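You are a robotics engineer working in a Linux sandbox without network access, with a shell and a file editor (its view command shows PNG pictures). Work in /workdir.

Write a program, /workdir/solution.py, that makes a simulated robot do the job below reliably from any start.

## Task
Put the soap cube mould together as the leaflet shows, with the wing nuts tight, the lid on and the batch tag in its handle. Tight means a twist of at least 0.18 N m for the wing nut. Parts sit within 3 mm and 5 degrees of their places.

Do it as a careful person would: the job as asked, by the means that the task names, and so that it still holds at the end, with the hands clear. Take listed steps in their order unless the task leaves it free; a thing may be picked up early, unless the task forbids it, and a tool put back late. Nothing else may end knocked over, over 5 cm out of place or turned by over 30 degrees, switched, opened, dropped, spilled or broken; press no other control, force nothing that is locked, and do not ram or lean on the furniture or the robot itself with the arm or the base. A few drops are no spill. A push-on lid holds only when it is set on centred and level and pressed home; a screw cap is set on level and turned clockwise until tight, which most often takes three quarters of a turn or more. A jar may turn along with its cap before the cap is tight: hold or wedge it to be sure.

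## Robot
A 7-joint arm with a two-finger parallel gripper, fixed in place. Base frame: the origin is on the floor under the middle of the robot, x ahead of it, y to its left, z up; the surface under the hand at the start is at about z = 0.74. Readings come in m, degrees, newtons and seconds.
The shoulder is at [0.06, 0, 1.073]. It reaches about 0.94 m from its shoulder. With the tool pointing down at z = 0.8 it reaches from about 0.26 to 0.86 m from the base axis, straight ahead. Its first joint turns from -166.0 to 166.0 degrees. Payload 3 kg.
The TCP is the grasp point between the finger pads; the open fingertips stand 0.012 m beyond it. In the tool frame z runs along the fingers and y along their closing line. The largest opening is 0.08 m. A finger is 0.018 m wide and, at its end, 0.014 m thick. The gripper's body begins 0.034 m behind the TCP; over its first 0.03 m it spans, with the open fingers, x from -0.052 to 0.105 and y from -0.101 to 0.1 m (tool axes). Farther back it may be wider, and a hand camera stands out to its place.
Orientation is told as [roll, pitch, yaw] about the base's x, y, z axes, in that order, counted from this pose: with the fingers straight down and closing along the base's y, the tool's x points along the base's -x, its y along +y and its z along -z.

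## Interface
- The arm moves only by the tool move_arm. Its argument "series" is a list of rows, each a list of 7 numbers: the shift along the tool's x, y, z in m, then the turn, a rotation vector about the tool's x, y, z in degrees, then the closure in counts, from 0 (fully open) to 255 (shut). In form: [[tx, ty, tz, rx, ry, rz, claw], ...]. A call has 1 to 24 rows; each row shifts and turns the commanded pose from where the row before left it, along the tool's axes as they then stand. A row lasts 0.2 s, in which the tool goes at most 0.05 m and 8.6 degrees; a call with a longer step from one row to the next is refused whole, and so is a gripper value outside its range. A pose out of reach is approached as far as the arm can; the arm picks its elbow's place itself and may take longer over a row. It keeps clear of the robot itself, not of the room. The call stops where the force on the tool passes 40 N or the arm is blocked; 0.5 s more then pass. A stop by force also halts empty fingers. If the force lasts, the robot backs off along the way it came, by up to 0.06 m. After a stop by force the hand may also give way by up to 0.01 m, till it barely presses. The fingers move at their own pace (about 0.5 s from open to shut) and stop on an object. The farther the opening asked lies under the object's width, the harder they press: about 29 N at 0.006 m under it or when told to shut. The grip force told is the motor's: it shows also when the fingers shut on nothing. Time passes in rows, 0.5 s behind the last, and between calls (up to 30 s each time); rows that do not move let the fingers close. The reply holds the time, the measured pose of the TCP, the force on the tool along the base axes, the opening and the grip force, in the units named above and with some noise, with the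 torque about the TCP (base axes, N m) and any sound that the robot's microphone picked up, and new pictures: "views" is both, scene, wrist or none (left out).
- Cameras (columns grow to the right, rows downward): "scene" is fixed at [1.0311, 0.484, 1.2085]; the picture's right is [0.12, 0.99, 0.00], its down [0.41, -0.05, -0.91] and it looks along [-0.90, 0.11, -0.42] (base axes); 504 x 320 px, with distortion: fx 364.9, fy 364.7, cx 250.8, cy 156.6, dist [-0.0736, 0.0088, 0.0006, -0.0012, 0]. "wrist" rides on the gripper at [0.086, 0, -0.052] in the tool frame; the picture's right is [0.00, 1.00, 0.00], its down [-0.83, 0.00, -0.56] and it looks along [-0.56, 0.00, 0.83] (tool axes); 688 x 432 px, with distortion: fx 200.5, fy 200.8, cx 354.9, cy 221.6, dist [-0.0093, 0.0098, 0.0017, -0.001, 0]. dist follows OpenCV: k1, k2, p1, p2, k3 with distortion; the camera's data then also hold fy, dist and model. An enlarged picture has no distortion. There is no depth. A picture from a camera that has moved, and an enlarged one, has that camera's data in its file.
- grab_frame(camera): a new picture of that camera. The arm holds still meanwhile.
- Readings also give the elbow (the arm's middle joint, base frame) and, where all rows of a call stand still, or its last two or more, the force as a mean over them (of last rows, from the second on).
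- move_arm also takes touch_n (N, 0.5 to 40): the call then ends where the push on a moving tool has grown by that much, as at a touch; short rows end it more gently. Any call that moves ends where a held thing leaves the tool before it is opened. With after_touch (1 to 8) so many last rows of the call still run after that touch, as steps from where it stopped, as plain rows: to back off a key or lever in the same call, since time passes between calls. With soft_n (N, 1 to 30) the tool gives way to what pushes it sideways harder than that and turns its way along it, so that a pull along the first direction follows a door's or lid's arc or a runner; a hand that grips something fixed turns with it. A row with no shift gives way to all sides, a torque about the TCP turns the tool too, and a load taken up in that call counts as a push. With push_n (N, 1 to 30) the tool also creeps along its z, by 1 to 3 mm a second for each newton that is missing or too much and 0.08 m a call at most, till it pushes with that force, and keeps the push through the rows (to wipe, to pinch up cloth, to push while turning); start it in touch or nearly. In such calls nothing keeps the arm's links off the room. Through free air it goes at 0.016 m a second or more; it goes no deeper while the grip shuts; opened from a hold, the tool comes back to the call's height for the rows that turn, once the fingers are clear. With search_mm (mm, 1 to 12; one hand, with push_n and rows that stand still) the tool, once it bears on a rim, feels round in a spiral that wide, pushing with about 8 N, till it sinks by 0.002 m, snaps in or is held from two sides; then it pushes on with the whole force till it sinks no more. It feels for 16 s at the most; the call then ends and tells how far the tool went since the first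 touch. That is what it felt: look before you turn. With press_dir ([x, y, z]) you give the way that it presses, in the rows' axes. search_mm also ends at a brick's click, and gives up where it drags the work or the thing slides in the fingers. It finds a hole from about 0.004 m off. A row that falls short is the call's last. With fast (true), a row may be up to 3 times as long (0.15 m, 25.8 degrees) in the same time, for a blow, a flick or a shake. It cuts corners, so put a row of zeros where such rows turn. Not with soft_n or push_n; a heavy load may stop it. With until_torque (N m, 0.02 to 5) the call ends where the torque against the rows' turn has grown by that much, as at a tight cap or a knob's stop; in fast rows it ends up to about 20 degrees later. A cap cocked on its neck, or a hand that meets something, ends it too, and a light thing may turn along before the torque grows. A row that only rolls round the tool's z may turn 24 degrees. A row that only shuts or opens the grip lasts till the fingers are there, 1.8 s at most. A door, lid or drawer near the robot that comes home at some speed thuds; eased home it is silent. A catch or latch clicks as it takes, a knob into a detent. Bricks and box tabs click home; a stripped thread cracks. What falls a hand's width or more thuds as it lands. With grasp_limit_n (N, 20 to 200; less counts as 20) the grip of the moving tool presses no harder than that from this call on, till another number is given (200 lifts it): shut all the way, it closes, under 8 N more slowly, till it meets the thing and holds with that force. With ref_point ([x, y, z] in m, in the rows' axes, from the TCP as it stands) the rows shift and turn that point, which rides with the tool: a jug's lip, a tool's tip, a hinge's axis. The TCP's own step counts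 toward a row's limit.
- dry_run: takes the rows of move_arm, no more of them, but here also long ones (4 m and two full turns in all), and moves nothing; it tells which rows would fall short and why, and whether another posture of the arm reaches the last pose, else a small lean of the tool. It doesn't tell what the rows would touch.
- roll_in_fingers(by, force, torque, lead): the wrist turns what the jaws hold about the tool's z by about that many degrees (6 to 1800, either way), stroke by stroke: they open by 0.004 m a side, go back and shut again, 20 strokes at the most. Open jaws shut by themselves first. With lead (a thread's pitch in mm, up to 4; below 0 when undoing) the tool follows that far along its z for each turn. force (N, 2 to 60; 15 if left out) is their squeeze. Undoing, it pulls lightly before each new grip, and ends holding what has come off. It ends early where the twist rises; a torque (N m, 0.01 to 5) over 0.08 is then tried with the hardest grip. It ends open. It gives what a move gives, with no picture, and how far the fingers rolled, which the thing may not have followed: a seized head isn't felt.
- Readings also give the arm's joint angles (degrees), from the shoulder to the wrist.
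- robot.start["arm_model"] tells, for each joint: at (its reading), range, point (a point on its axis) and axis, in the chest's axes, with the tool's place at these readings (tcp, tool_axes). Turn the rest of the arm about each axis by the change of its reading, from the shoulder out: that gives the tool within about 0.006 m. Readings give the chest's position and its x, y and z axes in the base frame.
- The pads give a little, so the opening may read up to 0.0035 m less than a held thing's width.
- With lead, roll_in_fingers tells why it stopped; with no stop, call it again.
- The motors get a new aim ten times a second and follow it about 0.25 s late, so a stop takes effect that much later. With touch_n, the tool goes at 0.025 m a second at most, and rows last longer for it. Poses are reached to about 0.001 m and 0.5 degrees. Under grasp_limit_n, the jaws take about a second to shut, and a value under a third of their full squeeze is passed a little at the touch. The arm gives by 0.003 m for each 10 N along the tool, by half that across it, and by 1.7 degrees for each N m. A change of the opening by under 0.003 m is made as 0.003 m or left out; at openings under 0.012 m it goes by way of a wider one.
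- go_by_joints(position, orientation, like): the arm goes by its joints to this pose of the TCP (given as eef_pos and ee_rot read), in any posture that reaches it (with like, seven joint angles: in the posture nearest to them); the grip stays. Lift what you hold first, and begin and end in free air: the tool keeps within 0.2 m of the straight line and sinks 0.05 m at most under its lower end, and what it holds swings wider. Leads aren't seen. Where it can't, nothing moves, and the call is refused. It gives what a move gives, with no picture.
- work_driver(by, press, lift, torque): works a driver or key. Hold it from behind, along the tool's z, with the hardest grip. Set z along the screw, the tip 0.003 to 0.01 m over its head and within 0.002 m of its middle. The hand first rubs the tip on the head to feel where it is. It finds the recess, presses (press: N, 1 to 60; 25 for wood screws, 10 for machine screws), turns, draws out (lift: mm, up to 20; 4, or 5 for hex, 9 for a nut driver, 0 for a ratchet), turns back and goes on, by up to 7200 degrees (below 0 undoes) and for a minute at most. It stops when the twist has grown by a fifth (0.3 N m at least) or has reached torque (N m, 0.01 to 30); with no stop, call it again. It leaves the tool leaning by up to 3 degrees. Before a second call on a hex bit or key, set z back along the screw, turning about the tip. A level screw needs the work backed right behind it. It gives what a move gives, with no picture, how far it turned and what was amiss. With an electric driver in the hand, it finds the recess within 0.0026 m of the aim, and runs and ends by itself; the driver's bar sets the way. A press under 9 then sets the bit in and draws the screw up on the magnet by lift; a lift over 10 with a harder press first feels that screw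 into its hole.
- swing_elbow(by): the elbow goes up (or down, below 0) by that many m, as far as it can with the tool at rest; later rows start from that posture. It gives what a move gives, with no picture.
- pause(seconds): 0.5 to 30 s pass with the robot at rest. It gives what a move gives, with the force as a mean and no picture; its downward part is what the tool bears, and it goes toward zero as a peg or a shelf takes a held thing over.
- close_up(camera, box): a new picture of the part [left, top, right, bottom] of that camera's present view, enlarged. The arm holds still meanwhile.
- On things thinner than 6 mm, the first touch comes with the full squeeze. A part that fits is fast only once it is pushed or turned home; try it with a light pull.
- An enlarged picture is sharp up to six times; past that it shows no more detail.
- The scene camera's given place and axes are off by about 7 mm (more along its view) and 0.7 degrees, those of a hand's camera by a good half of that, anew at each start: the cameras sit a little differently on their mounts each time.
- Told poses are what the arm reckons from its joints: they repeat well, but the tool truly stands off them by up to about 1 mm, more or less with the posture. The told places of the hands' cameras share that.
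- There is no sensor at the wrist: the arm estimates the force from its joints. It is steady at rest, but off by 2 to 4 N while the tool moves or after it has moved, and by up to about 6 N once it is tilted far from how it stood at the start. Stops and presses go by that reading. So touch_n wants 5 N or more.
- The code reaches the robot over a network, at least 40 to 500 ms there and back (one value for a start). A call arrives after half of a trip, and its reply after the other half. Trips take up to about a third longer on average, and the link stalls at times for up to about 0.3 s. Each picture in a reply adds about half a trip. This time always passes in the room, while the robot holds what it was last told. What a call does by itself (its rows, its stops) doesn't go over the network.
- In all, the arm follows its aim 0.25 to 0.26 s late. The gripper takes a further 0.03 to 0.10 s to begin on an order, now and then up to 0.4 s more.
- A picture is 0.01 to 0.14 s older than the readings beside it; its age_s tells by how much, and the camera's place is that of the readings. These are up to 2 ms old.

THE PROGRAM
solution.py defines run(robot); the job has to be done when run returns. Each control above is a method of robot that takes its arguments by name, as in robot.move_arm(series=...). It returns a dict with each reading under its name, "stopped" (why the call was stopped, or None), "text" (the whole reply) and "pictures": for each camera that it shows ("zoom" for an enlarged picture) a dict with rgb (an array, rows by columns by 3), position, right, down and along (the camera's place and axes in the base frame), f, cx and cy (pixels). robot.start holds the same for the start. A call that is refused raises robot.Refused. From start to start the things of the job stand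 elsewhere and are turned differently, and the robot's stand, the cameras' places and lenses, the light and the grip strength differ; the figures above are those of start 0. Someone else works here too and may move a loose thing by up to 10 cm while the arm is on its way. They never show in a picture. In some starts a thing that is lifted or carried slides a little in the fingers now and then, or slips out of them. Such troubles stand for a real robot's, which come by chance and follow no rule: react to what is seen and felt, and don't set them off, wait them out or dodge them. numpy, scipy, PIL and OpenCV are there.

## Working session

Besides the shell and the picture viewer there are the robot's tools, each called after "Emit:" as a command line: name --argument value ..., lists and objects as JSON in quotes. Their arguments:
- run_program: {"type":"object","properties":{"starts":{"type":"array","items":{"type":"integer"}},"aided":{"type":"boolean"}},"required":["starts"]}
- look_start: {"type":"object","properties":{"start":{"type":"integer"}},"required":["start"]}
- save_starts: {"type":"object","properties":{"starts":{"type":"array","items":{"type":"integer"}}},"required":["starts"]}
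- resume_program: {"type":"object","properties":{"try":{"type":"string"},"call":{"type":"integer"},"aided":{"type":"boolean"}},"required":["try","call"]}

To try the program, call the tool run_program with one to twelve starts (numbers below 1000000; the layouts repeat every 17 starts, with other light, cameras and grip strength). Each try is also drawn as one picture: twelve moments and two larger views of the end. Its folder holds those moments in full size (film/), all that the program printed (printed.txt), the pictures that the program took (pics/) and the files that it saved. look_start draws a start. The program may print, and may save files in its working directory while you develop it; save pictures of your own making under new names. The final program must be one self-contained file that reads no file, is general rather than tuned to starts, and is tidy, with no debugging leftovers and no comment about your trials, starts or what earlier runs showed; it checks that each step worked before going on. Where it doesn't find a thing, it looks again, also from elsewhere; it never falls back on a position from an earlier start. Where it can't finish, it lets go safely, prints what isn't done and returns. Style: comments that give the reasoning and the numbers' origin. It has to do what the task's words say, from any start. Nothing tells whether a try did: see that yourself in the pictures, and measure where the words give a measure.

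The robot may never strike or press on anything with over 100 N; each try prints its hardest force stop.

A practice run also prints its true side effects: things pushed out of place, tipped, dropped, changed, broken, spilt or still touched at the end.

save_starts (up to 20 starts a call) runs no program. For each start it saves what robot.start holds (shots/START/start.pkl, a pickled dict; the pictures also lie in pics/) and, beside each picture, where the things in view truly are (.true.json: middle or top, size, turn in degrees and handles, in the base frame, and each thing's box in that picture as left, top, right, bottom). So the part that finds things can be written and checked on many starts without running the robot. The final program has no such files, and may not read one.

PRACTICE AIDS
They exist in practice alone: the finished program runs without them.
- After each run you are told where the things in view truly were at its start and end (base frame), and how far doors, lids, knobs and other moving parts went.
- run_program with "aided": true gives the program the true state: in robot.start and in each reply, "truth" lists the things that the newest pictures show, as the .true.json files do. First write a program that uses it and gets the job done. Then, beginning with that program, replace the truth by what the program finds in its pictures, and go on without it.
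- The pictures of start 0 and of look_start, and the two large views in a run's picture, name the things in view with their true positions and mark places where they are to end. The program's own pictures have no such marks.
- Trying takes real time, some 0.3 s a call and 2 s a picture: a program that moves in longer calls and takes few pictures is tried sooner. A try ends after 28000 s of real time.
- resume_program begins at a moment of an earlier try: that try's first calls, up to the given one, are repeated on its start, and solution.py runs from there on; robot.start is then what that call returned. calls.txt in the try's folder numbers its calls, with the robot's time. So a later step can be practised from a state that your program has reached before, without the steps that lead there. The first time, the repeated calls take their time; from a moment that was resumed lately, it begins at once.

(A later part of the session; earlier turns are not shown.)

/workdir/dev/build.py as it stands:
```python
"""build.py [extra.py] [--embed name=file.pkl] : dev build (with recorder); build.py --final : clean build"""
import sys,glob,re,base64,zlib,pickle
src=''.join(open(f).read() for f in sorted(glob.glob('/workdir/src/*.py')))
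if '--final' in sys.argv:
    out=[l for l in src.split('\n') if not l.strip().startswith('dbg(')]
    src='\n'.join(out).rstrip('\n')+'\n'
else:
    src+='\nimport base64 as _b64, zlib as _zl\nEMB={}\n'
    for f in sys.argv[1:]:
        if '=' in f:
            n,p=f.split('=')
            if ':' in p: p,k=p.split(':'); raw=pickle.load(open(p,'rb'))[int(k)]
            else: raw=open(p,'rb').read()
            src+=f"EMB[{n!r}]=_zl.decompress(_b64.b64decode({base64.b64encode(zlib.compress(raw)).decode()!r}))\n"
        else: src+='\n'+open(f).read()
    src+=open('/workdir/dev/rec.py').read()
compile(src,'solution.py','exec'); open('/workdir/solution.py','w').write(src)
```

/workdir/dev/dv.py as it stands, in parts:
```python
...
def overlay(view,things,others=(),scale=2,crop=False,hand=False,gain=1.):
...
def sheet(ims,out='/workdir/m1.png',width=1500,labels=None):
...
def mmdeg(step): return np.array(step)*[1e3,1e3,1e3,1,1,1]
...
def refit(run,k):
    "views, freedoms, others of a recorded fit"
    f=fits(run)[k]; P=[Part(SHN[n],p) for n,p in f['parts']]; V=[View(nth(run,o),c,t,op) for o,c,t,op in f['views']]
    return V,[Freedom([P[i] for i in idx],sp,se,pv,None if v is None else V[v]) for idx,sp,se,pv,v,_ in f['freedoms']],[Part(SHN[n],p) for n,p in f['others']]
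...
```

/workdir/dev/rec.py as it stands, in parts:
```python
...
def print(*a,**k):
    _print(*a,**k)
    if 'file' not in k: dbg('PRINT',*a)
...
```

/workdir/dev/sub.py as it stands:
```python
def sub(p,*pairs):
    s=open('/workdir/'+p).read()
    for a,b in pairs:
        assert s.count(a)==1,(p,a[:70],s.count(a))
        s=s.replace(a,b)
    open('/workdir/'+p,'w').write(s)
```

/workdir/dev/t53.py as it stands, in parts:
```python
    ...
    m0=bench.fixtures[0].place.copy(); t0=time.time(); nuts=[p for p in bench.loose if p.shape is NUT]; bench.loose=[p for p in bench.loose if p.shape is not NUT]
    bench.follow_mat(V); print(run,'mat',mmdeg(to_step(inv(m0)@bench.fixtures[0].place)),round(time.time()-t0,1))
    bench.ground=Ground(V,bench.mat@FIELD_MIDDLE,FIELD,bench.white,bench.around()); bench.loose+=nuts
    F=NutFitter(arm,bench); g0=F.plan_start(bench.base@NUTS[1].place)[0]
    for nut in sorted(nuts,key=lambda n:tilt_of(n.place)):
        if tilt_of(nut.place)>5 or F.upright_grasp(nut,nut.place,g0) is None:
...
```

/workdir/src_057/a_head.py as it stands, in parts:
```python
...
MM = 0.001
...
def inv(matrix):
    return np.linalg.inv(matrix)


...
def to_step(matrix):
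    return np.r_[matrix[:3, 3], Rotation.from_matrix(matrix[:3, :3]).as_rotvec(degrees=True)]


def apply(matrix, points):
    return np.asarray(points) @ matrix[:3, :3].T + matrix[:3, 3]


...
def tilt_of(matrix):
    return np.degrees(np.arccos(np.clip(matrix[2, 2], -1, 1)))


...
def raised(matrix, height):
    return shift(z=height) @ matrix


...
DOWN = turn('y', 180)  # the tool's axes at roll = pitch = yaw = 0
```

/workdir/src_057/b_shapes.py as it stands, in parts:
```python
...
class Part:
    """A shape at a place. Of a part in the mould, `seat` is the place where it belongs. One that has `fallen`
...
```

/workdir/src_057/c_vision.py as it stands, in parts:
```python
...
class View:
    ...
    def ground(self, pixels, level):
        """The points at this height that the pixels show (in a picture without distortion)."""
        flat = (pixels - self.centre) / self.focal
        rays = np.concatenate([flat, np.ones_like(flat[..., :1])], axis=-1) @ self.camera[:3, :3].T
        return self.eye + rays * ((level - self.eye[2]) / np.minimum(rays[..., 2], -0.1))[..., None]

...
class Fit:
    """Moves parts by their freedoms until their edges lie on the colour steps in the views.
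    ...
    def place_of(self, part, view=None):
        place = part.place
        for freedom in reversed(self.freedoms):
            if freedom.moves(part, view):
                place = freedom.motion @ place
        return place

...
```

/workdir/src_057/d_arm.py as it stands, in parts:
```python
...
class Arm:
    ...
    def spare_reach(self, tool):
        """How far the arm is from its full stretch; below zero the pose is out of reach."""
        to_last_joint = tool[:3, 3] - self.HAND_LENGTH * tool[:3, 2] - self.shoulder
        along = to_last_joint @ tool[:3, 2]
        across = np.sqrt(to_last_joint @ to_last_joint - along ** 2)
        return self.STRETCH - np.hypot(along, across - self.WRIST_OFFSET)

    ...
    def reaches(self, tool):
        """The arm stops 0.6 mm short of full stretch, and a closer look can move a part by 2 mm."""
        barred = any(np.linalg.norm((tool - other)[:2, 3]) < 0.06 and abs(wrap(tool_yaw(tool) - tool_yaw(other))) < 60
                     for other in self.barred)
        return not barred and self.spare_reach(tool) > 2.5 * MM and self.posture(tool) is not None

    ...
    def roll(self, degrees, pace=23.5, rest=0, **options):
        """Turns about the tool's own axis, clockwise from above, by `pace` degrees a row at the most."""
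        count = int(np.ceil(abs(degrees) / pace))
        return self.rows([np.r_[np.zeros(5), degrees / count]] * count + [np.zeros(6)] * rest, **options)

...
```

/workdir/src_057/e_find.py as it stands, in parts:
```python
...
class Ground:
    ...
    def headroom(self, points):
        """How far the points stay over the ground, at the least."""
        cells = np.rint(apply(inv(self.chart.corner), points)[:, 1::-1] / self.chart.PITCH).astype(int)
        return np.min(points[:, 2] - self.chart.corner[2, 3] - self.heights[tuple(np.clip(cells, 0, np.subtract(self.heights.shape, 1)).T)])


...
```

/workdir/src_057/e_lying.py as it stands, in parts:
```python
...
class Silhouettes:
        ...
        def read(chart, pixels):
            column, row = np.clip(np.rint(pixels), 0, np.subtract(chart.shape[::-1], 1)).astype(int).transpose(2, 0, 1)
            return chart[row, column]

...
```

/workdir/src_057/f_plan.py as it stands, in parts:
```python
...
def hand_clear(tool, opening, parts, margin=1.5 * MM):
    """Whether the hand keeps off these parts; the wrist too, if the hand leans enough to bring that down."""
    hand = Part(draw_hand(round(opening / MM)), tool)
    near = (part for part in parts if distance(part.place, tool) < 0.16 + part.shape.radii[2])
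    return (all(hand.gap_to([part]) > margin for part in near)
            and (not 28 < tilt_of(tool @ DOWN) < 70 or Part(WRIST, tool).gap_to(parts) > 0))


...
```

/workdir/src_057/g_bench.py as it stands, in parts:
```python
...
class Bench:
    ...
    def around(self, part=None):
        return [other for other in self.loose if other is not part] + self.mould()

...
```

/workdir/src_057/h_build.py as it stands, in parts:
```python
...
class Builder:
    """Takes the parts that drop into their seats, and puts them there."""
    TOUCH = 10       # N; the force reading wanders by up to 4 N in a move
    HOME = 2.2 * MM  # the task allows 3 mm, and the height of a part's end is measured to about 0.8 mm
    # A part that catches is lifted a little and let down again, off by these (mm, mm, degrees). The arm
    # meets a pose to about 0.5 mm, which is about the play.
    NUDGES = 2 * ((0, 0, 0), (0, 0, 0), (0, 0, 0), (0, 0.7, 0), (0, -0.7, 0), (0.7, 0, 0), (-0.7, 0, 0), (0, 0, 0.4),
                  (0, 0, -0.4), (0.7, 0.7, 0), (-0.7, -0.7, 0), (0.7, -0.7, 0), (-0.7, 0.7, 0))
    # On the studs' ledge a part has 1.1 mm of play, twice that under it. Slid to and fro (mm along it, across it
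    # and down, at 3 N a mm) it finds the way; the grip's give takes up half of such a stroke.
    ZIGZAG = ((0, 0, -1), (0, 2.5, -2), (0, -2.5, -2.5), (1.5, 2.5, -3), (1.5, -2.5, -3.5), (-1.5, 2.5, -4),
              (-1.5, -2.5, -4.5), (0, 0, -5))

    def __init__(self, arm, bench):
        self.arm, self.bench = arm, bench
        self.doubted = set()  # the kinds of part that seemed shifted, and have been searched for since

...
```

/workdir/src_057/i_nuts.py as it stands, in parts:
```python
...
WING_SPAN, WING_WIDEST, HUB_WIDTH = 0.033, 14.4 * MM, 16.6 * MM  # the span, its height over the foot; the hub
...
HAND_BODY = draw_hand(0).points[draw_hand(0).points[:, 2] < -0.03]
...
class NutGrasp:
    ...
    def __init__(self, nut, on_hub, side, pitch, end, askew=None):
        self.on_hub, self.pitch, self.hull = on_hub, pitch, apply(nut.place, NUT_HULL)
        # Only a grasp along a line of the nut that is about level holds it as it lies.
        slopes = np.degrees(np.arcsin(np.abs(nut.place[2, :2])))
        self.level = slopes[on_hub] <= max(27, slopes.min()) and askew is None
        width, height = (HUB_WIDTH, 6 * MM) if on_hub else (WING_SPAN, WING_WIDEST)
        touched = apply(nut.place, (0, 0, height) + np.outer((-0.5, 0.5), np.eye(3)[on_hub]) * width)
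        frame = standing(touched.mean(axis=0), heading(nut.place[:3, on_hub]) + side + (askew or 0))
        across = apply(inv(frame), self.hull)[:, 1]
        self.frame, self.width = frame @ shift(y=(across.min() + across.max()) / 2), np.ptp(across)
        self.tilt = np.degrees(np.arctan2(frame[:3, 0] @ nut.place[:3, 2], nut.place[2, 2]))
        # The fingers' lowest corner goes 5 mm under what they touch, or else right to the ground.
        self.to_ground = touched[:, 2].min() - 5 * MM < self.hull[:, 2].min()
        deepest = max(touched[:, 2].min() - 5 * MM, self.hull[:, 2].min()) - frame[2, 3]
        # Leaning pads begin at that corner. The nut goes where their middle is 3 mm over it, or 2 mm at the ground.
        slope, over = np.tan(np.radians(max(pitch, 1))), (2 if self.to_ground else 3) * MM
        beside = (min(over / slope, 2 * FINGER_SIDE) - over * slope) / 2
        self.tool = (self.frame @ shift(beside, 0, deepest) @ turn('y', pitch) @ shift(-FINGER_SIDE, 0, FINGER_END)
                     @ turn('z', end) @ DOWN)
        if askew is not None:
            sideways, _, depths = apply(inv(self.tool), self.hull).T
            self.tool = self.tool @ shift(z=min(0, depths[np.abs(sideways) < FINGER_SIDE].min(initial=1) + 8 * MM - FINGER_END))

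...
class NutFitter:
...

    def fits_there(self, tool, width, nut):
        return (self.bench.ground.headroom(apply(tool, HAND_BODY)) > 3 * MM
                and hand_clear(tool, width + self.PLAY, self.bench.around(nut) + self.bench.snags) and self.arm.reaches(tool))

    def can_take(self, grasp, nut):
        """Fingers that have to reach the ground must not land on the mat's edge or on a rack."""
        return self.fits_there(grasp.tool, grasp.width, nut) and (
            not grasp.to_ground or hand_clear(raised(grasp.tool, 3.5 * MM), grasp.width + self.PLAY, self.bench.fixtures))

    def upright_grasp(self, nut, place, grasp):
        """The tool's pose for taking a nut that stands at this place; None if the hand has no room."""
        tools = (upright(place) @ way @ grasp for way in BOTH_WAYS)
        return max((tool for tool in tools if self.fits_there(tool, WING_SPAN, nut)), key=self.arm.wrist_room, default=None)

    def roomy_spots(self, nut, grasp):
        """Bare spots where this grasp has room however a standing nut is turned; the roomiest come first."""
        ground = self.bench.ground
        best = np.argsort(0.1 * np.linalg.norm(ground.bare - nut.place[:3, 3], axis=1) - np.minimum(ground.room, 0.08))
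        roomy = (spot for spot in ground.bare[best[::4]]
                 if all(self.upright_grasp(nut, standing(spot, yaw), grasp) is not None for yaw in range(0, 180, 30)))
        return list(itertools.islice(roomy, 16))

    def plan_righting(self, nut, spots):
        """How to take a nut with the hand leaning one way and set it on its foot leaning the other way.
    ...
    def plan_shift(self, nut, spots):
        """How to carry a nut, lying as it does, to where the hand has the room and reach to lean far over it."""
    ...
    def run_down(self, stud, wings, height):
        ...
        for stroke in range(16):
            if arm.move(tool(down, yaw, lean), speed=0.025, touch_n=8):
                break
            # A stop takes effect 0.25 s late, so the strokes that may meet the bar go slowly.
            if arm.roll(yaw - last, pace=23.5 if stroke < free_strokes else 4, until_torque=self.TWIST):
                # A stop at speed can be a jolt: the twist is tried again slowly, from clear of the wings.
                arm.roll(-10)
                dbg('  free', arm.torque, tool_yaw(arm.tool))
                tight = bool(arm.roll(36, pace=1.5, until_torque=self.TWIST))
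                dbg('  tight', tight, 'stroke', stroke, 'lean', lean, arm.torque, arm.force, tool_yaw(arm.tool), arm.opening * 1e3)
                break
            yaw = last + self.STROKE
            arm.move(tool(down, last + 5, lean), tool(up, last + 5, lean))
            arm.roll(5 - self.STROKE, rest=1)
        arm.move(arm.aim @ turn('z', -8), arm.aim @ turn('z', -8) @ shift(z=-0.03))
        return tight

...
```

```bash
cd /workdir && cat runs/026*/printed.txt | head -5 | cut -c1-1500; cat dev/x_boot.py; cat dev/resume.py; cat dev/x_inject.py; cat dev/x_coll.py | head -30
```

```text
2/1.9 T-0.06/-0.06 w20.2 | 4/3.8 T-0.06/-0.06 w20.2 | 6/5.6 T-0.01/-0.01 w20.2 | 8/7.9 T-0.03/-0.03 w20.2 | 10/9.7 T-0.16/-0.15 w20.2 | 12/11.2 T0.28/0.27 w18.9 | 14/13.2 T0.27/0.23 w18.7 | 16/15.1 T0.42/0.33 w18.5 | 18/17.0 T0.24/0.14 w18.5 | 20/18.9 T0.24/0.12 w18.5 | 22/21.1 T0.39/0.30 w18.9 | 24/22.9 T0.32/0.21 w19.0 | 26/24.8 T0.46/0.34 w19.2 | 28/26.7 T0.48/0.37 w19.4 | 26/25.3 T0.31/0.29 w18.4 | 24/23.5 T0.27/0.27 w17.3 | 22/21.8 T0.03/0.02 w19.9 | 20/19.9 T0.00/-0.01 w19.9 | 18/18.0 T-0.06/-0.08 w19.9 | 16/15.7 T-0.06/-0.03 w19.9 | 18/17.6 T-0.14/-0.13 w19.9 | 20/19.8 T-0.01/-0.02 w19.9 | 22/22.1 T-0.08/-0.05 w19.9 | 24/23.9 T-0.02/-0.01 w19.9 | 26/25.7 T-0.03/-0.03 w19.9 | 28/27.5 T-0.06/-0.04 w20.4 | 30/28.9 T0.54/0.52 w19.6 | 32/30.5 T0.76/0.68 w19.0 | 34/32.7 T0.78/0.64 w18.7 | 36/34.6 T0.76/0.59 w18.5 | 38/36.6 T0.60/0.44 w18.4 | 40/38.3 T0.67/0.50 w18.5
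real s 185 cpu 1
def boot(robot):
    st=_pk.loads(EMB['start']); now=robot.start
    robot.start=st; 
    for p,sh in zip(('wrist','scene'),((432,688,3),(320,504,3))): st['pictures'][p]['rgb']=np.zeros(sh)
    arm=Arm(robot); arm._read(now); arm.aim=arm.tool
    d=_pk.loads(EMB['state']); arm.mount,arm.room_camera,arm.claw=d['mount'],d['room'],d['claw']
    S={s.name:s for s in (BASE,LONG_WALL,SHORT_WALL,LONG_DIVIDER,SHORT_DIVIDER,BAR,LID,TAG,NUT)}
    bench=Bench(arm); bench.base=d['base']; bench.mat=raised(d['base'],-.02); bench.white=d['white']; bench.built=[Part(S[n],p,s) for n,p,s in d['built']]; bench.loose=[Part(S[n],p) for n,p in d['loose'] if n!='wing nut']
    for p,f in zip([q for q in bench.loose],[f for (n,_),f in zip(d['loose'],d.get('fallen',[False]*99)) if n!='wing nut']): p.fallen=f
    for n,size,p in _pk.loads(EMB['fixtures']):
        sh=TABLE_SLAB if n=='table' else BAR_REST if n=='rest' else next(r for r in RACKS.values() if abs(r.size[0]-size[0])<.001) if n=='rack' else draw_plain(n,size/MM,25)
        bench.fixtures.append(Part(sh,p))
    bench.table=bench.fixtures[1]; bench.mat=raised(bench.fixtures[0].place,MAT_THICKNESS)@shift(y=.0615); bench.mat[2,3]=bench.base[2,3]-.02
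    return arm,bench,[*WALLS_AND_DIVIDERS,*BARS,*NUTS,*LID_AND_TAG][-d['left']:]
def run(robot):
    arm,bench,todo=boot(robot)
    try: work(arm,bench,todo)
    except Trouble as e: print('Stopped',e,len(todo))
    let_go(arm)
"""resume.py RUN CALL [extra.py] : builds a solution that goes on from a saved state (CALL must be a key of states.pkl; without CALL lists them)"""
import sys,glob,pickle,subprocess
d=sorted(glob.glob(f'/workdir/runs/{sys.argv[1]}*'))[0]; S=pickle.load(open(d+'/states.pkl','rb'))
if len(sys.argv)<3: print({k:pickle.loads(v)['left'] for k,v in S.items()}); sys.exit()
pickle.dump(pickle.load(open(d+'/rec.pkl','rb'))[0][2],open('/tmp/st.pkl','wb'))
F=pickle.loads(S[int(sys.argv[2])]).get('fixtures')
if F is None:
    exec(open('/workdir/dev/dv.py').read()); arm,bench,L=restore(sys.argv[1],min(S)); add_fixtures(sys.argv[1],arm,bench,L); F=[(p.shape.name,p.shape.size,p.place) for p in bench.fixtures]
pickle.dump(F,open('/tmp/fx.pkl','wb'))
subprocess.run(['python3','/workdir/dev/build.py','start=/tmp/st.pkl',f'state={d}/states.pkl:{sys.argv[2]}','fixtures=/tmp/fx.pkl','/workdir/dev/x_boot.py',*sys.argv[3:]])
def drop_on_way(arm,target,f,speed=.2):
    arm.rise(); a=arm.aim; b=arm.overhead(target); d=b[:3,3]-a[:3,3]
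    dy=np.clip(wrap(tool_yaw(b)-tool_yaw(a)),-arm.wrist_room(a)+10,arm.wrist_room(a)-10)
    P=lambda u: arm.within_reach(shift(*(a[:3,3]+u*d))@turn('z',u*dy)@pose(rotation=a[:3,:3]))
    n=int(max(3,np.linalg.norm(d)/(.2*speed),abs(dy)/7)); path=[P((k+1)/n) for k in range(n)]
    steps=[to_step(inv(p)@q) for p,q in zip([a,*path],path)][:24]; k=int(f*len(steps))
    op=int(round(255*(1-(arm.opening+.02)/.08)))
    r=arm.call('move_arm',series=[[*map(float,s),arm.claw if i<k else op] for i,s in enumerate(steps)])
    arm.claw=op; arm._read(r); arm.aim=arm.tool; arm.load=None; dbg('INJECTED DROP',round(f,2))

TRIES=4
def run(robot):
    arm=Arm(robot); bench=Bench(arm); todo=[*WALLS_AND_DIVIDERS,*BARS,*LID_AND_TAG]
    rng=np.random.default_rng(int(abs(arm.tool[0,3])*1e4)+SEED)
    pending=[rng.choice([s for s in todo if s.shape is sh]) for sh in KINDS]
    _ins=Builder.insert
    def ins(self,seat,way,in_hand):
        if seat in pending:
            pending.remove(seat); load=arm.load
            drop_on_way(arm,bench.base@seat.place@way@inv(in_hand),rng.uniform(.05,.9)); arm.jaws(0); arm.load=load; raise Trouble('injected')
        return _ins(self,seat,way,in_hand)
    Builder.insert=ins
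    arm.unhook(); bench.find_base(); bench.calibrate(); bench.first_survey()
    while todo and pending:
        n=max(todo.index(s) for s in pending)+1; part=todo[:n]
        try: work(arm,bench,part)
        except Trouble as e:
            print('GAVE UP',part[0].shape.name,e); let_go(arm); s=part.pop(0); KIT[s.shape]-=1
            if s in pending: pending.remove(s)
            if s.shape in (LONG_WALL,SHORT_WALL,LID): break
        todo[:n]=part
    let_go(arm)
def drop_rising(arm,h):
    a=arm.aim; n=max(1,int(round(h/.03))); path=[arm.within_reach(raised(a,.03*(k+1))) for k in range(min(n+1,6))]
    steps=[to_step(inv(p)@q) for p,q in zip([a,*path],path)]
    op=int(round(255*(1-(arm.opening+.012)/.08)))
    r=arm.call('move_arm',series=[[*map(float,s),arm.claw if i<n-1 else op] for i,s in enumerate(steps)])
    arm.claw=op; arm._read(r); arm.aim=arm.tool; arm.load=None; dbg('INJECTED DROP',n)
def run(robot):
    arm=Arm(robot); bench=Bench(arm); B=Builder(arm,bench); seats=[*WALLS_AND_DIVIDERS,*LID_AND_TAG]
    rng=np.random.default_rng(int(abs(arm.tool[0,3])*1e4)); out=[]
    arm.unhook(); bench.find_base(); bench.calibrate(); bench.first_survey(); dbg(save_state(arm,bench,seats))
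    def pl(part):
        seat=next(s for s in seats if s.shape is part.shape)
        return plan(arm,part,HOLDS[part.shape],bench.base@seat.place,seat.ways,seat.entry,bench.obstacles())
    def near(sh):
        p=min((p for p in bench.loose if p.shape is sh and not p.fallen),key=lambda p:distance(p.place,bench.base)); bench.loose.remove(p); return p
    def drop(sh):
        part=near(sh)
        for _ in range(3):
            P=pl(part)
            if not P: break
            spot=part.middle(); B.take(part,P[0]); drop_rising(arm,rng.uniform(.02,.16))
            part,sup=bench.measure(sh,spot)
            out.append(dict(name=sh.name,place=part.place,fallen=part.fallen,support=sup,call=len(_REC.log)-1,loose=[(p.shape.name,p.place,p.fallen) for p in bench.loose])); _pk.dump(out,open('coll.pkl','wb'))
            if sup<.6: return
        bench.loose.append(part)
    def away(sh,x):
        part=near(sh); P=pl(part); B.take(part,P[0]); arm.travel(arm.within_reach(bench.base@shift(x,0,.004)@turn('z',90*(sh is not LONG_DIVIDER))@P[1]@P[0].tool)); arm.jaws(.06); arm.load=None; arm.rise()
    k=int(rng.integers(2))
    jobs=[(away,SHORT_WALL,-.09),(drop,SHORT_WALL) if k else (away,SHORT_WALL,-.05),(drop,LONG_DIVIDER),(drop,LONG_DIVIDER),(drop,SHORT_DIVIDER),(away,SHORT_DIVIDER,0),(drop,SHORT_DIVIDER),(drop,TAG)]
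    if rng.random()<.5: jobs[2]=(away,LONG_DIVIDER,0)
```

```bash
cd /workdir && awk -F'[][|]' '$2>=970 && $2<=1000' runs/057_start112/dbg.txt | cut -c1-175 | head -24; echo ...; awk -F'[][|]' '$2>=1101' runs/057_start112/dbg.txt | cut -c1-175 | tail -14; grep -n "def draw_tag" -A14 src/b_shapes.py;  grep -n "def draw_lid" -A22 src/b_shapes.py
```

```text
[970|617]   mat [-0.19  0.59 -0.    0.   -0.    0.08]
[970|633]   measured batch tag near [523.67 535.23 774.41] at [523.74 536.97 774.44] tilt 6.2 yaw -179.89 fallen True 0.8
[970|633] survey 6 views, missing []
[970|633] ===== batch tag grasp 0 0 0 48.0 yaw -180 way 180.0 fallen t 1927.0
[977|633]   lifted 1.8 [-1.5  0.4  1.3] [-0.22 -0.02 -0.23]
[982|634]   mould [-0.32 -0.09  0.36 -0.01  0.02  0.01] 0.61 | part [ 0.59  0.13 -1.03  0.02 -0.05 -0.02] 0.91 121
[982|635]   mould [-0.32 -0.09  0.38 -0.02  0.03  0.01] 0.61 | part [ 0.74  0.14 -1.12  0.02 -0.13 -0.03] 0.91 121
[984|635]    stopped: stopped in row 5: the force on the tool changed by as much as was aske [-1.7  1.6  3. ] [-0.11 -0.1  -0.08] 1.8
[986|636]   mould [ 0.29  0.24  0.38 -0.02  0.02  0.04] 0.61 | part [ 0.18  0.02 -0.07 -0.3  -0.03  0.03] 0.82 90
[986|637]   mould [ 0.29  0.23  0.38 -0.03  0.01  0.04] 0.61 | part [ 0.73  0.02 -0.65 -0.27 -2.36  0.07] 0.88 101
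[986|637]   down  (0, 0, 0) [ 1.21 -0.44 13.28  0.02 -2.8  -0.01] [-1.7  1.6  3. ] lowest -32.41
[988|637]    stopped: stopped in row 5: the force on the tool changed by as much as was aske [-1.1  2.3  1.1] [-0.23 -0.02 -0.04] 1.8
[990|638]   mould [-0.09 -0.19  0.52 -0.03  0.02 -0.03] 0.61 | part [-0.04 -0.03 -0.17  0.03 -0.44 -0.04] 0.87 122
[990|639]   mould [-0.09 -0.19  0.51 -0.03  0.02 -0.03] 0.61 | part [-0.01 -0.04 -0.12  0.04 -1.12  0.  ] 0.89 116
[990|639]   down  (0, 0, 0) [ 0.27  0.31 14.12  0.08 -0.44  0.15] [-1.1  2.3  1.1] lowest -32.17
[992|639]    stopped: stopped in row 5: the force on the tool changed by as much as was aske [-0.7  0.   2.6] [ 0.04  0.1  -0.02] 1.8
[994|640]   mould [ 0.09 -0.43  0.28 -0.06  0.03  0.01] 0.61 | part [-0.27  0.02 -1.17 -0.   -0.08 -0.03] 0.86 118
[994|641]   mould [ 0.1  -0.44  0.29 -0.08  0.02  0.01] 0.61 | part [ 0.35  0.    0.29  0.17 -3.2   0.03] 0.87 92
[994|641]   down  (0, 0, 0) [ 0.35  0.13 14.11 -0.15 -0.1  -0.11] [-0.7  0.   2.6] lowest -31.01
[996|641]    stopped: stopped in row 5: the force on the tool changed by as much as was aske [-0.3  0.   4.9] [-0.27  0.25 -0.02] 1.8
[998|642]   mould [-0.15  0.38  0.37  0.01  0.02 -0.02] 0.61 | part [-0.94 -0.03 -0.78 -0.05 -0.28  0.05] 0.8 94
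[998|643]   mould [-0.15  0.37  0.38  0.01  0.01 -0.02] 0.61 | part [ 0.42 -0.04  1.32  0.   -5.28  0.07] 0.88 90
[998|643]   down  (0, 0.7, 0) [ 1.03 -0.47 13.65  0.37  0.   -0.28] [-0.3  0.   4.9] lowest -30.24
[1000|643]    stopped: stopped in row 5: the force on the tool changed by as much as was aske [-1.1  0.5  2.4] [-0.1   0.01 -0.13] 1.8
...
[1126|707] ===== batch tag grasp 0 0 0 48.0 yaw -178 way 180.0 fallen t 2165.3
[1133|707]   lifted 1.8 [-1.4  0.7  2.4] [ 0.06  0.07 -0.28]
[1138|708]   mould [-0.04  0.17  0.2  -0.01 -0.01 -0.03] 0.63 | part [ 0.67  0.06 -0.68  0.05  0.24  0.04] 0.9 121
[1138|709]   mould [-0.04  0.17  0.21 -0.01 -0.   -0.03] 0.63 | part [ 0.75  0.06 -0.74  0.04  0.31  0.04] 0.9 121
[1142|710]   mould [ 0.09 -0.09  0.14 -0.01 -0.    0.02] 0.61 | part [ 0.58  0.06 -0.12  0.06  0.08 -0.04] 0.89 79
[1142|711]   mould [ 0.09 -0.09  0.14 -0.01  0.01  0.01] 0.61 | part [ 1.03  0.1  -0.18 -0.04 -0.08 -0.13] 0.89 79
[1142|711]   down  (0, 0, 0) [-0.64 -0.19  5.72 -0.22  0.11 -0.02] [-1.1  0.9  0.9] lowest -33.66
[1147|712]   mould [ 0.28  0.26  0.11 -0.04 -0.    0.02] 0.62 | part [ 0.14  0.02  0.04 -0.17 -0.09  0.07] 0.86 74
[1147|713]   mould [ 0.28  0.26  0.11 -0.04 -0.    0.02] 0.62 | part [ 0.22  0.03 -0.02 -0.18 -0.18  0.05] 0.86 74
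[1147|713]   down  (0, 0, 0) [ 0.35  0.09  0.81 -0.19  0.02 -0.11] [-2.8 -0.9  6.6] lowest -33.71
[1151|714]   mould [-0.11 -0.31  0.24 -0.01 -0.    0.  ] 0.62 | part [-0.52  0.08  0.53 -0.02 -0.11 -0.17] 0.89 108
[1151|715]   mould [-0.11 -0.31  0.25 -0.01 -0.01 -0.  ] 0.62 | part [-0.55  0.1  -3.43  0.01 -0.24 -0.18] 0.89 108
[1151|715]   in seat [-1.93  0.47  0.29 -0.01 -0.11 -0.12] 0.89
[1151|715] PRINT real s 4015 cpu 400
184:def draw_lid():
185-    """The pane is clear: it hides nothing, and the ribs under it show."""
186-    shape = Shape('lid', (209, 160, LID_HEIGHT))
187-    for z in (RIB_HEIGHT, RIB_HEIGHT + 4):
188-        shape.rectangle(104.5, 79.9, z)
189-    for y in (-53.4, 53.4):
190-        shape.rectangle(98.2, 4.9, RIB_HEIGHT, y)
191-    shape.box(46, 9.5, RIB_HEIGHT + 4, LID_HEIGHT)
192-    shape.rectangle(38, 2.65, LID_HEIGHT)
193-    return shape
194-
195-
196-def draw_nut():
197-    shape = Shape('wing nut', (33, 17, 19), piece=3.0)
198-    shape.rod(0, 0, (0, HUB_HEIGHT), (8.3, 7.5))
199-    for z, radius in ((0, 8.3), (HUB_HEIGHT, 7.5)):
200-        shape.ring((0, 0, z), radius, 16)
201-        shape.ring((0, 0, z), 4.25)
202-    wing = ((6.7, HUB_HEIGHT), (10.6, 19.0), (14.4, 19.0), (16.5, 14.4), (13.8, 6.2), (8.0, 3.2))
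203-    for side in (-1, 1):
204-        shape.solid([(side * x, y, z) for x, z in wing for y in (-1.7, 1.7)])
205-        for (x0, z0), (x1, z1) in zip(wing, wing[1:]):
206-            shape.line((side * x1, -1.7, z1), (side * x1, 1.7, z1))
```

```bash
cd /workdir && grep "down " runs/057_start112/dbg.txt | awk -F'[][|]' '$2>=970 && $2<=1090' | sed -E 's/ +/ /g' | cut -c1-110; grep -n "TAG\b\|SLOT_DEPTH\|LID_HEIGHT *[,=]" src/b_shapes.py; for d in runs/054* runs/057*; do grep "in seat" $d/dbg.txt | tail -2 | sed -E 's/.*seat//; s/ +/ /g' | tr '\n' ' '; echo; done; cat > /tmp/v.py <<'EOF'
exec(open('/workdir/dev/dv.py').read())
ims=[]
for k in (637,641,660,711):
    V,F,O=refit('057_start112',k); fit=Fit(V,F,O); ims+=[overlay(V[0],[Part(p.shape,fit.place_of(p,V[0])) for p in fit.parts[-2:]],fit.others,scale=1.6,gain=1.2)[150:560,300:800]]
sheet(ims,width=1100)
EOF
python3 /tmp/v.py
```

```text
[986|637] down (0, 0, 0) [ 1.21 -0.44 13.28 0.02 -2.8 -0.01] [-1.7 1.6 3. ] lowest -32.41
[990|639] down (0, 0, 0) [ 0.27 0.31 14.12 0.08 -0.44 0.15] [-1.1 2.3 1.1] lowest -32.17
[994|641] down (0, 0, 0) [ 0.35 0.13 14.11 -0.15 -0.1 -0.11] [-0.7 0. 2.6] lowest -31.01
[998|643] down (0, 0.7, 0) [ 1.03 -0.47 13.65 0.37 0. -0.28] [-0.3 0. 4.9] lowest -30.24
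[1002|645] down (0, -0.7, 0) [-0.37 0.28 13.62 -0.38 0.15 0.25] [-1.1 0.5 2.4] lowest -28.49
[1006|647] down (0.7, 0, 0) [-1.79 -0.58 13.65 -0.23 0.01 -0.21] [-1.4 1.6 2.4] lowest -27.47
[1010|649] down (-0.7, 0, 0) [ 1.49 0.82 13.56 0.25 0.05 -0.08] [-1.5 1.1 1.7] lowest -26.88
[1014|651] down (0, 0, 0.4) [ 0.07 0.1 13.28 0.07 -0.27 0.54] [-1.5 1.5 0.8] lowest -26.1
[1018|653] down (0, 0, -0.4) [ 0.56 -0.39 13.56 0.01 0.21 -0.14] [-1.4 1.3 2.7] lowest -25.96
[1022|655] down (0.7, 0.7, 0) [-1.09 -0.46 13.19 -0.01 0.18 -0.23] [-1.7 0.9 3.3] lowest -25.91
[1026|657] down (-0.7, -0.7, 0) [-0.16 0.27 13.33 0.04 0.27 -0.13] [0.7 1. 3.4] lowest -25.88
[1030|659] down (0.7, -0.7, 0) [-0.49 -0.44 13.38 0.09 0.35 0.22] [-0.5 2.2 3.2] lowest -25.92
[1034|661] down (-0.7, 0.7, 0) [-0.18 -0.47 13.4 -0.31 0.23 -0.36] [-1. 0.9 1.7] lowest -25.99
[1038|663] down (0, 0, 0) [ 0.52 0.18 13.93 0.23 -0.1 0.18] [-1. 0.3 2. ] lowest -25.8
[1042|665] down (0, 0, 0) [ 0.02 -0.11 13.7 0.32 -0.01 0.12] [-0.8 1.6 1.8] lowest -25.81
[1046|667] down (0, 0, 0) [-0.34 -0.36 13.52 -0.25 0.16 -0.28] [-1.2 1.1 1.4] lowest -25.85
[1050|669] down (0, 0.7, 0) [ 0.05 -0.49 13.66 -0.19 0.28 0.17] [-1. 0.6 1.9] lowest -25.99
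[1054|671] down (0, -0.7, 0) [-0.49 0.42 13.83 -0.05 0.33 0.03] [-1.8 0.9 2.3] lowest -25.79
[1058|673] down (0.7, 0, 0) [-0.13 0.29 13.86 0.19 0.15 -0.13] [-1.4 1.1 2.1] lowest -25.64
[1062|675] down (-0.7, 0, 0) [ 0.45 -0.05 13.69 0.2 -0.11 -0.16] [-0.7 1.2 1.5] lowest -25.85
[1066|677] down (0, 0, 0.4) [ 0.7 0.14 13.96 0.03 -0.18 0.64] [-0.6 0.5 2.2] lowest -25.75
[1070|679] down (0, 0, -0.4) [ 0.17 -0.3 13.46 -0.19 -0.01 -0.42] [-1.5 1.7 2. ] lowest -25.81
[1074|681] down (0.7, 0.7, 0) [-0.65 -0.48 13.65 -0.09 0.55 -0.09] [-1.3 -0.2 2.4] lowest -25.81
[1078|683] down (-0.7, -0.7, 0) [ 0.89 0.25 13.78 0.01 -0.02 0. ] [-1.6 0.1 3.1] lowest -25.71
[1082|685] down (0.7, -0.7, 0) [-0.78 0.44 14.1 -0.22 0.08 -0.03] [-1.6 2.3 1.6] lowest -25.56
[1086|687] down (-0.7, 0.7, 0) [ 0.54 0.15 13.97 0.3 0.09 0.36] [-0.5 1.3 2.8] lowest -25.63
87:DIVIDER_HEIGHT, RIB_HEIGHT, LID_HEIGHT, SLOT_DEPTH = 44.0, 6.0, 36.0, 13.8
228:TAG = draw_plain('batch tag', (74, 2.2, 50), piece=5.0)
230:RACKS = {plate: draw_plain('rack', (plate.size[0] / MM + 10, 13, 12)) for plate in (LONG_DIVIDER, SHORT_DIVIDER, TAG)}
 [0.04 0.39 0.3 0.15 0.12 0.41] 0.81  [-0.36 -0. 0.51 0.08 0.02 0.3 ] 0.86 
 [ 0.46 -0.14 0.23 0.02 0.21 0.05] 0.73  [ 0.95 0.25 0.43 -0.12 -0.08 0.24] 0.92 
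 [ 0.05 0.71 0.31 0.05 0.04 -0.13] 0.74  [ 0.84 1.2 0.24 -0.03 -0.05 -0.11] 0.87 
 [-0.63 0.13 0.16 0.04 0.06 -0.22] 0.74  [ 0.1 0.71 0.52 -0. -0.1 -0.3 ] 0.91 
 [-0.26 0.45 0.1 0.07 0.16 0.21] 0.76  [0.27 1.01 0.18 0.04 0.03 0.16] 0.89 
 [ 0.43 -0.13 0.12 0.11 0.12 0.22] 0.76  [ 0.71 0.48 0.25 -0.14 -0.02 0.17] 0.91 
 [ 0.85 0.16 0.28 -0.09 0.03 0.05] 0.71  [ 0.96 0.63 0.28 0.01 -0.01 0.02] 0.93 
 [0.74 0.22 0.09 0.22 0.16 0.06] 0.73  [ 1.62 0.54 0.17 -0.27 -0.52 0.16] 0.9 
 [-0.73 0.18 -0.01 0.03 0.13 0.11] 0.76  [-0.5 0.6 0.25 -0.14 -0.1 -0.03] 0.91 
 [ 0.01 -0.98 0.18 -0.02 0.07 0.11] 0.75  [-1.46 -0.74 -1.58 -0.34 -0.55 -0.17] 0.8 
 [-0.05 0.74 0.2 0.11 0.07 -0.17] 0.75  [ 0.51 1.26 0.23 -0.17 0.18 -0.16] 0.89 
 [-0.5 -0.23 0.26 0.09 0.02 0.13] 0.74  [ 0.08 0.6 0.15 -0.4 -0.28 0.13] 0.87 
 [-0.23 0.88 0.2 0.12 0.12 -0.27] 0.71  [-0.36 1.73 -0.28 -0.18 -0.09 -0.21] 0.9 
 [-0.61 -0.33 0.37 -0.04 -0.05 0.16] 0.66  [-0.53 0.19 -0.29 -0.06 -0.05 0.48] 0.82 
 [ 0.32 0.62 0.13 -0.03 -0.01 0. ] 0.71  [ 1.35 -0.14 0.31 0.12 -0.21 -0.13] 0.9 
 [-1.52 -0.11 5.03 0.49 5.54 0.35] 0.41  [-1.93 0.47 0.29 -0.01 -0.11 -0.12] 0.89 
 [-0.64 0.01 0.17 0.02 0.03 -0.01] 0.75  [-0.44 0.71 0.32 0.15 0.07 -0.14] 0.92 
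 [1.33 0.71 0. 0.16 0.47 0. ] 0.47  [ 0.27 1.12 0.12 -0.07 0.05 0.04] 0.9 
 [-0.03 -0.11 0.38 0.01 0.08 0.05] 0.69  [ 0.66 0.37 0.15 -0.1 -0.14 0.1 ] 0.93 
 [-0.82 -1.22 0.24 -0.44 -9.28 -0.19] 0.37  [ 0.3 0. 0.13 -0.17 0.05 -0.18] 0.86 
 [ 0.61 0.88 0.31 -0.01 0.08 -0.01] 0.71  [ 0.38 1. 0.27 -0.18 0.02 0.09] 0.84 
 [0.32 1.23 0.15 0.09 0.11 0.19] 0.74  [0.59 1.66 0.29 0.15 0.06 0.43] 0.91 
 [ 0.55 -0.16 0.2 0.01 0.13 -0.04] 0.71  [ 0.57 0.39 0.15 -0.17 0.04 0.14] 0.91 
 [ 0.11 0.68 0.22 0.1 0.12 -0.07] 0.71  [ 0.81 0.82 -0.38 0.04 -0.09 -0.08] 0.88 
```

View /workdir/m1.png

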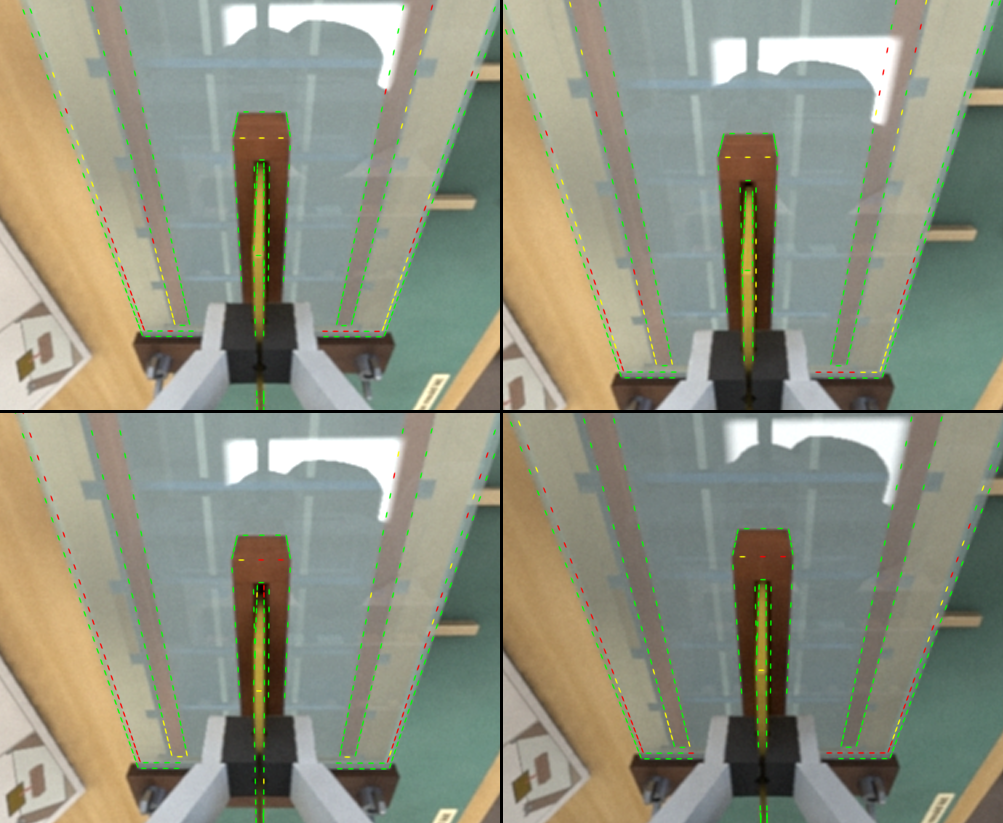

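```bash
cd /workdir && x(){ awk -F'[][|]' -v a=$2 -v b=$3 '$2>=a && $2<=b' runs/057_start$1/dbg.txt | grep -v "   mould \|  mould \[" | sed -E 's/ +/ /g; s/: stopped in row [0-9]+: the force on the tool changed by as much as was aske/ touch/' | cut -c1-150; echo; }; x 115 885 945; x 109 405 470 | grep -v "  nut"; x 111 612 625; x 117 415 470
```

```text
[887|531] nut [288.15 644.75 828.98] tilt 1.57 xtilt -1.23 yaw -18.42 low 828.75 0.78
[887|531] ===== lid grasp 0 0 0 30.0 yaw 171 way 180.0 t 1629.4
[891|532] part [ 1.68 -0.03 0.23 0.17 0.13 -0.02] 0.73 0.71 412
[896|532] lifted 0.0 [ 2.5 0.5 -1.2] [-0.21 0.23 0.17]
[896|532] PRINT the fingers missed the lid; looking again
[906|541] in seat [-0.21 -0.84 -1.99 -0.07 0.04 0.22] 0.46
[924|542] mat [0.07 0.23 0. 0. 0. 0.04]
[934|553] measured lid near [-124.79 677.23 767.14] at [-124.98 677.48 767.12] tilt 0.0 yaw 170.48 fallen False 0.72
[934|553] survey 6 views, missing []
[934|553] ===== lid grasp 0 0 0 30.0 yaw 170 way 180.0 t 1709.6
[938|554] part [ 0.01 -0. -0.13 0.2 0.14 -0.09] 0.74 0.73 412
[943|554] lifted 19.2 [ 3.6 1. -4. ] [-0.2 0.4 0.07]

[405|197] nut [433.02 484.74 749.8 ] tilt 0.6 xtilt -0.07 yaw 33.1 low 749.71 0.82
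[411|221] nut [284.71 490.14 749.89] tilt 0.22 xtilt -0.16 yaw 54.86 low 749.86 0.85
[417|245] nut [381.23 543.04 749.77] tilt 0.39 xtilt 0.06 yaw -108.08 low 749.71 0.8
[417|245] survey 6 views, missing []
[417|245] ===== nut [0.12 0.07] pitch 8.0 yaws 226.99 106.99 t 688.4
[421|246] over nut [-1.44 0.04 0. 0. -0. -0.51] 0.02
[421|246] PRINT a wing nut is not where it was; looking again
[432|277] nut [275.83 784.13 854.46] tilt 116.45 xtilt 62.04 yaw -163.0 low 833.08 0.44
[447|278] mat [-0.23 -0.22 -0. 0. 0. -0.06]
[447|280] spots [475. -96.] [ 301. -229.] [ 153. -231.] [ 247. -173.]
[453|304] nut [612.48 608.28 740.87] tilt 0.29 xtilt 0.23 yaw 82.32 low 740.83 0.8
[459|328] nut [432.72 484.61 749.74] tilt 0.58 xtilt -0.09 yaw 33.19 low 749.66 0.81
[465|352] nut [284.73 490.19 749.89] tilt 0.22 xtilt 0.02 yaw 54.91 low 749.86 0.86

[618|370] nut [273.65 639.34 830.1 ] tilt 0.61 xtilt -0.58 yaw 150.18 low 830.01 0.87
[618|370] ===== nut [-0.12 0.07] pitch 0.0 yaws 327.07 63.07 t 1148.0
[622|371] over nut [-1.65 -2.89 -0. -0. 0. 3.41] 0.16
[622|371] PRINT a wing nut is not where it was; looking again

[418|241] nut [408.67 471.1 750.53] tilt 0.08 xtilt -0.07 yaw 86.53 low 750.52 0.81
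[418|241] survey 6 views, missing []
[418|241] ===== nut [0.12 0.07] pitch 0.0 yaws 336.13 72.13 t 629.5
[423|242] over nut [ 1.15 -0.45 -0. -0. 0. -0.49] 0.73
[426|242] stopped touch [2.3 0.6 0.8] [0. 0.37 0.04] 42.2
[426|242] at nut [ 0.36 -0.38 -7.97 0. 0. 0.03] [2.3 0.6 0.8]
[428|242] lifted 31.7 [-0.2 -0.9 -1.4]
[435|246] in hand [ 0.41 0.06 -9.79 -0.04 0.41 0.34]
[436|246] stopped touch [-0.1 -1. 3.9] [0.1 0.15 0.11] 0.0
[436|246] on stud [-0.69 -0.21 13.85 0.16 0.11 0.11] [-0.1 -1. 3.9]
[436|246] PRINT a wing nut has not met its stud; looking again
[447|277] nut [231.83 699.82 837.38] tilt 0.4 xtilt -0.15 yaw 157.25 low 837.32 0.83
[453|301] nut [231.98 699.75 837.61] tilt 0.44 xtilt 0.35 yaw 158.2 low 837.55 0.78
```

```bash
cd /workdir && python3 - <<'EOF'
exec(open('/workdir/dev/sub.py').read())
sub('src/i_nuts.py',
("self.to_ground = touched[:, 2].min() - 5 * MM < self.hull[:, 2].min()","self.to_ground = touched[:, 2].min() - 5 * MM < self.hull[:, 2].min() and askew is None"),
("""    def fits_there(self, tool, width, nut):
        return (self.bench.ground.headroom(apply(tool, HAND_BODY)) > 3 * MM
                and hand_clear(tool, width + self.PLAY, self.bench.around(nut) + self.bench.snags) and self.arm.reaches(tool))

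    def can_take(self, grasp, nut):
        \"\"\"Fingers that have to reach the ground must not land on the mat's edge or on a rack.\"\"\"
        return self.fits_there(grasp.tool, grasp.width, nut) and (
            not grasp.to_ground or hand_clear(raised(grasp.tool, 3.5 * MM), grasp.width + self.PLAY, self.bench.fixtures))
""","""    def fits_there(self, tool, width, nut, full_depth=False):
        \"\"\"Whether the hand has room. Unless it needs the full depth, a finger may land on the mat's edge 7 mm early.\"\"\"
        bench, opening = self.bench, width + self.PLAY
        return (bench.ground.headroom(apply(tool, HAND_BODY)) > 3 * MM and self.arm.spare_reach(tool) > 0
                and hand_clear(tool, opening, bench.around(nut) + bench.snags)
                and hand_clear(raised(tool, (3.5 if full_depth else 8.5) * MM), opening, bench.fixtures) and self.arm.reaches(tool))

    def can_take(self, grasp, nut):
        return self.fits_there(grasp.tool, grasp.width, nut, grasp.to_ground)
"""),
("if self.fits_there(tool, WING_SPAN, nut)), key","if self.fits_there(tool, WING_SPAN, nut, True)), key"),
("tight = bool(arm.roll(36, pace=1.5, until_torque=self.TWIST))","tight = 'torque' in (arm.roll(36, pace=1.5, until_torque=self.TWIST) or '')"),
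)
sub('src/h_build.py',
("""    # meets a pose to about 0.5 mm, which is about the play.
    NUDGES = 2 * ((0, 0, 0), (0, 0, 0), (0, 0, 0), (0, 0.7, 0), (0, -0.7, 0), (0.7, 0, 0), (-0.7, 0, 0), (0, 0, 0.4),
                  (0, 0, -0.4), (0.7, 0.7, 0), (-0.7, -0.7, 0), (0.7, -0.7, 0), (-0.7, 0.7, 0))
""","""    # meets a pose to about 0.5 mm, which is about the play; along a thin plate the cameras can be 1.5 mm off.
    NUDGES = np.concatenate([size * np.array((
        (0, 0, 0), (0, 0, 0), (0, 0, 0), (0, 1, 0), (0, -1, 0), (1, 0, 0), (-1, 0, 0), (0, 0, 0.6), (0, 0, -0.6),
        (1, 1, 0), (-1, -1, 0), (1, -1, 0), (-1, 1, 0))) for size in ((0.7, 0.7, 0.7), (1.6, 1, 1))])
"""))
s=open('dev/t53.py').read()
a=s.index("    for nut in sorted(nuts")
s=s[:a]+'''    fx=bench.fixtures
    for nut in sorted(nuts,key=lambda n:tilt_of(n.place)):
        out=[]
        for strict in (0,1):
            bench.fixtures=fx if strict else fx[1:2]; t0=time.time()
            if tilt_of(nut.place)<5 and F.upright_grasp(nut,nut.place,g0) is not None: out.append('up'); continue
            spots=F.roomy_spots(nut,g0); P=F.plan_righting(nut,spots); k='right'
            if not P: P=F.plan_shift(nut,spots); k='shift'
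            out.append(P and f'{k} w{P[0].width*1e3:.0f} t{P[0].tilt:.0f} p{P[0].pitch} g{P[0].to_ground:d} back{tilt_of(P[1]@DOWN):.0f}')
        if out!=['up','up']: print('    tilt',round(tilt_of(nut.place)),out[0],'|',out[1] if out[0]!=out[1] else 'same',len(spots),round(time.time()-t0),flush=True)
        bench.loose.remove(nut)
'''
s=s.replace("print(run,'mat',mmdeg(to_step(inv(m0)@bench.fixtures[0].place)),round(time.time()-t0,1))","print(run)")
open('dev/t53.py','w').write(s)
EOF
(for b in 054 057; do python3 dev/t53.py $b 0; done > /tmp/a0 2>&1 & for b in 054 057; do python3 dev/t53.py $b 1; done > /tmp/a1 2>&1; wait); cat /tmp/a0 /tmp/a1 | tr '\n' '~' | sed 's/~    / ; /g' | tr '~' '\n' | sed 's/_start/./'
```

```text
054.100 ; tilt 0 up | right w33 t-0 p0 g0 back0 16 1
054.102 ; tilt 95 right w32 t95 p25 g1 back50 | same 16 2
054.104 ; tilt 1 right w16 t0 p5 g0 back0 | same 16 1 ; tilt 121 right w33 t-121 p0 g1 back30 | same 16 2
054.106 ; tilt 1 right w33 t1 p20 g0 back15 | same 16 1
054.108 ; tilt 1 right w16 t1 p0 g0 back0 | same 16 2
054.98 ; tilt 0 right w33 t0 p5 g0 back0 | same 16 2 ; tilt 16 right w32 t0 p0 g0 back0 | same 16 2
057.109 ; tilt 1 right w33 t1 p0 g0 back0 | same 16 2
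057.111 ; tilt 0 right w16 t0 p0 g0 back0 | same 16 1 ; tilt 123 right w33 t-123 p0 g1 back30 | same 16 1
057.113 ; tilt 0 right w16 t-0 p0 g0 back0 | same 16 1
057.115 ; tilt 0 right w33 t0 p5 g0 back5 | same 16 1 ; tilt 16 right w32 t-7 p0 g0 back5 | same 16 1
057.117 ; tilt 0 up | right w33 t-0 p0 g0 back0 16 1
057.119 ; tilt 95 right w32 t95 p25 g1 back50 | same 16 1
054.101 ; tilt 18 right w16 t18 p0 g0 back15 | same 16 1 ; tilt 123 right w33 t-123 p0 g1 back30 | same 16 1 ; tilt 123 right w33 t-123 p0 g1 back30 | same 16 2
054.103 ; tilt 38 right w17 t-36 p0 g0 back35 | same 16 1
054.105 ; tilt 1 right w33 t-0 p5 g0 back5 | same 16 1 ; tilt 95 right w32 t95 p20 g1 back50 | same 16 2 ; tilt 123 right w33 t-123 p0 g1 back30 | same 16 1
054.107 ; tilt 95 right w32 t95 p25 g1 back50 | same 16 2 ; tilt 123 right w33 t-123 p0 g1 back30 | same 16 1
054.97 ; tilt 16 right w32 t6 p5 g0 back0 | same 16 2 ; tilt 30 shift w18 t-27 p40 g0 back40 | same 16 23 ; tilt 38 right w32 t-36 p0 g0 back35 | same 16 2
054.99 ; tilt 0 right w16 t0 p0 g0 back0 | same 16 1 ; tilt 0 right w16 t0 p0 g0 back0 | same 16 1 ; tilt 36 right w16 t36 p0 g0 back35 | same 16 1
057.110 ; tilt 1 shift w19 t-0 p20 g0 back20 | same 16 28 ; tilt 125 right w33 t-125 p15 g1 back45 | same 16 1
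057.112 ; tilt 0 right w33 t-0 p0 g0 back0 | same 16 2 ; tilt 95 right w32 t95 p20 g1 back50 | right w32 t95 p25 g1 back50 16 2
057.114 ; tilt 16 right w32 t5 p5 g0 back0 | same 16 2 ; tilt 30 shift w18 t-26 p40 g0 back40 | same 16 8 ; tilt 38 right w32 t-37 p0 g0 back35 | same 16 1
057.116 ; tilt 0 right w16 t0 p0 g0 back0 | same 16 1 ; tilt 0 right w16 t-0 p0 g0 back0 | same 16 1 ; tilt 45 right w17 t-44 p0 g0 back40 | same 16 1
057.118 ; tilt 18 right w16 t17 p5 g0 back10 | same 16 1 ; tilt 122 right w33 t-122 p0 g1 back30 | same 16 1 ; tilt 122 right w33 t-122 p0 g1 back30 | same 16 1
057.120 ; tilt 38 right w17 t-37 p0 g0 back35 | same 16 1
```

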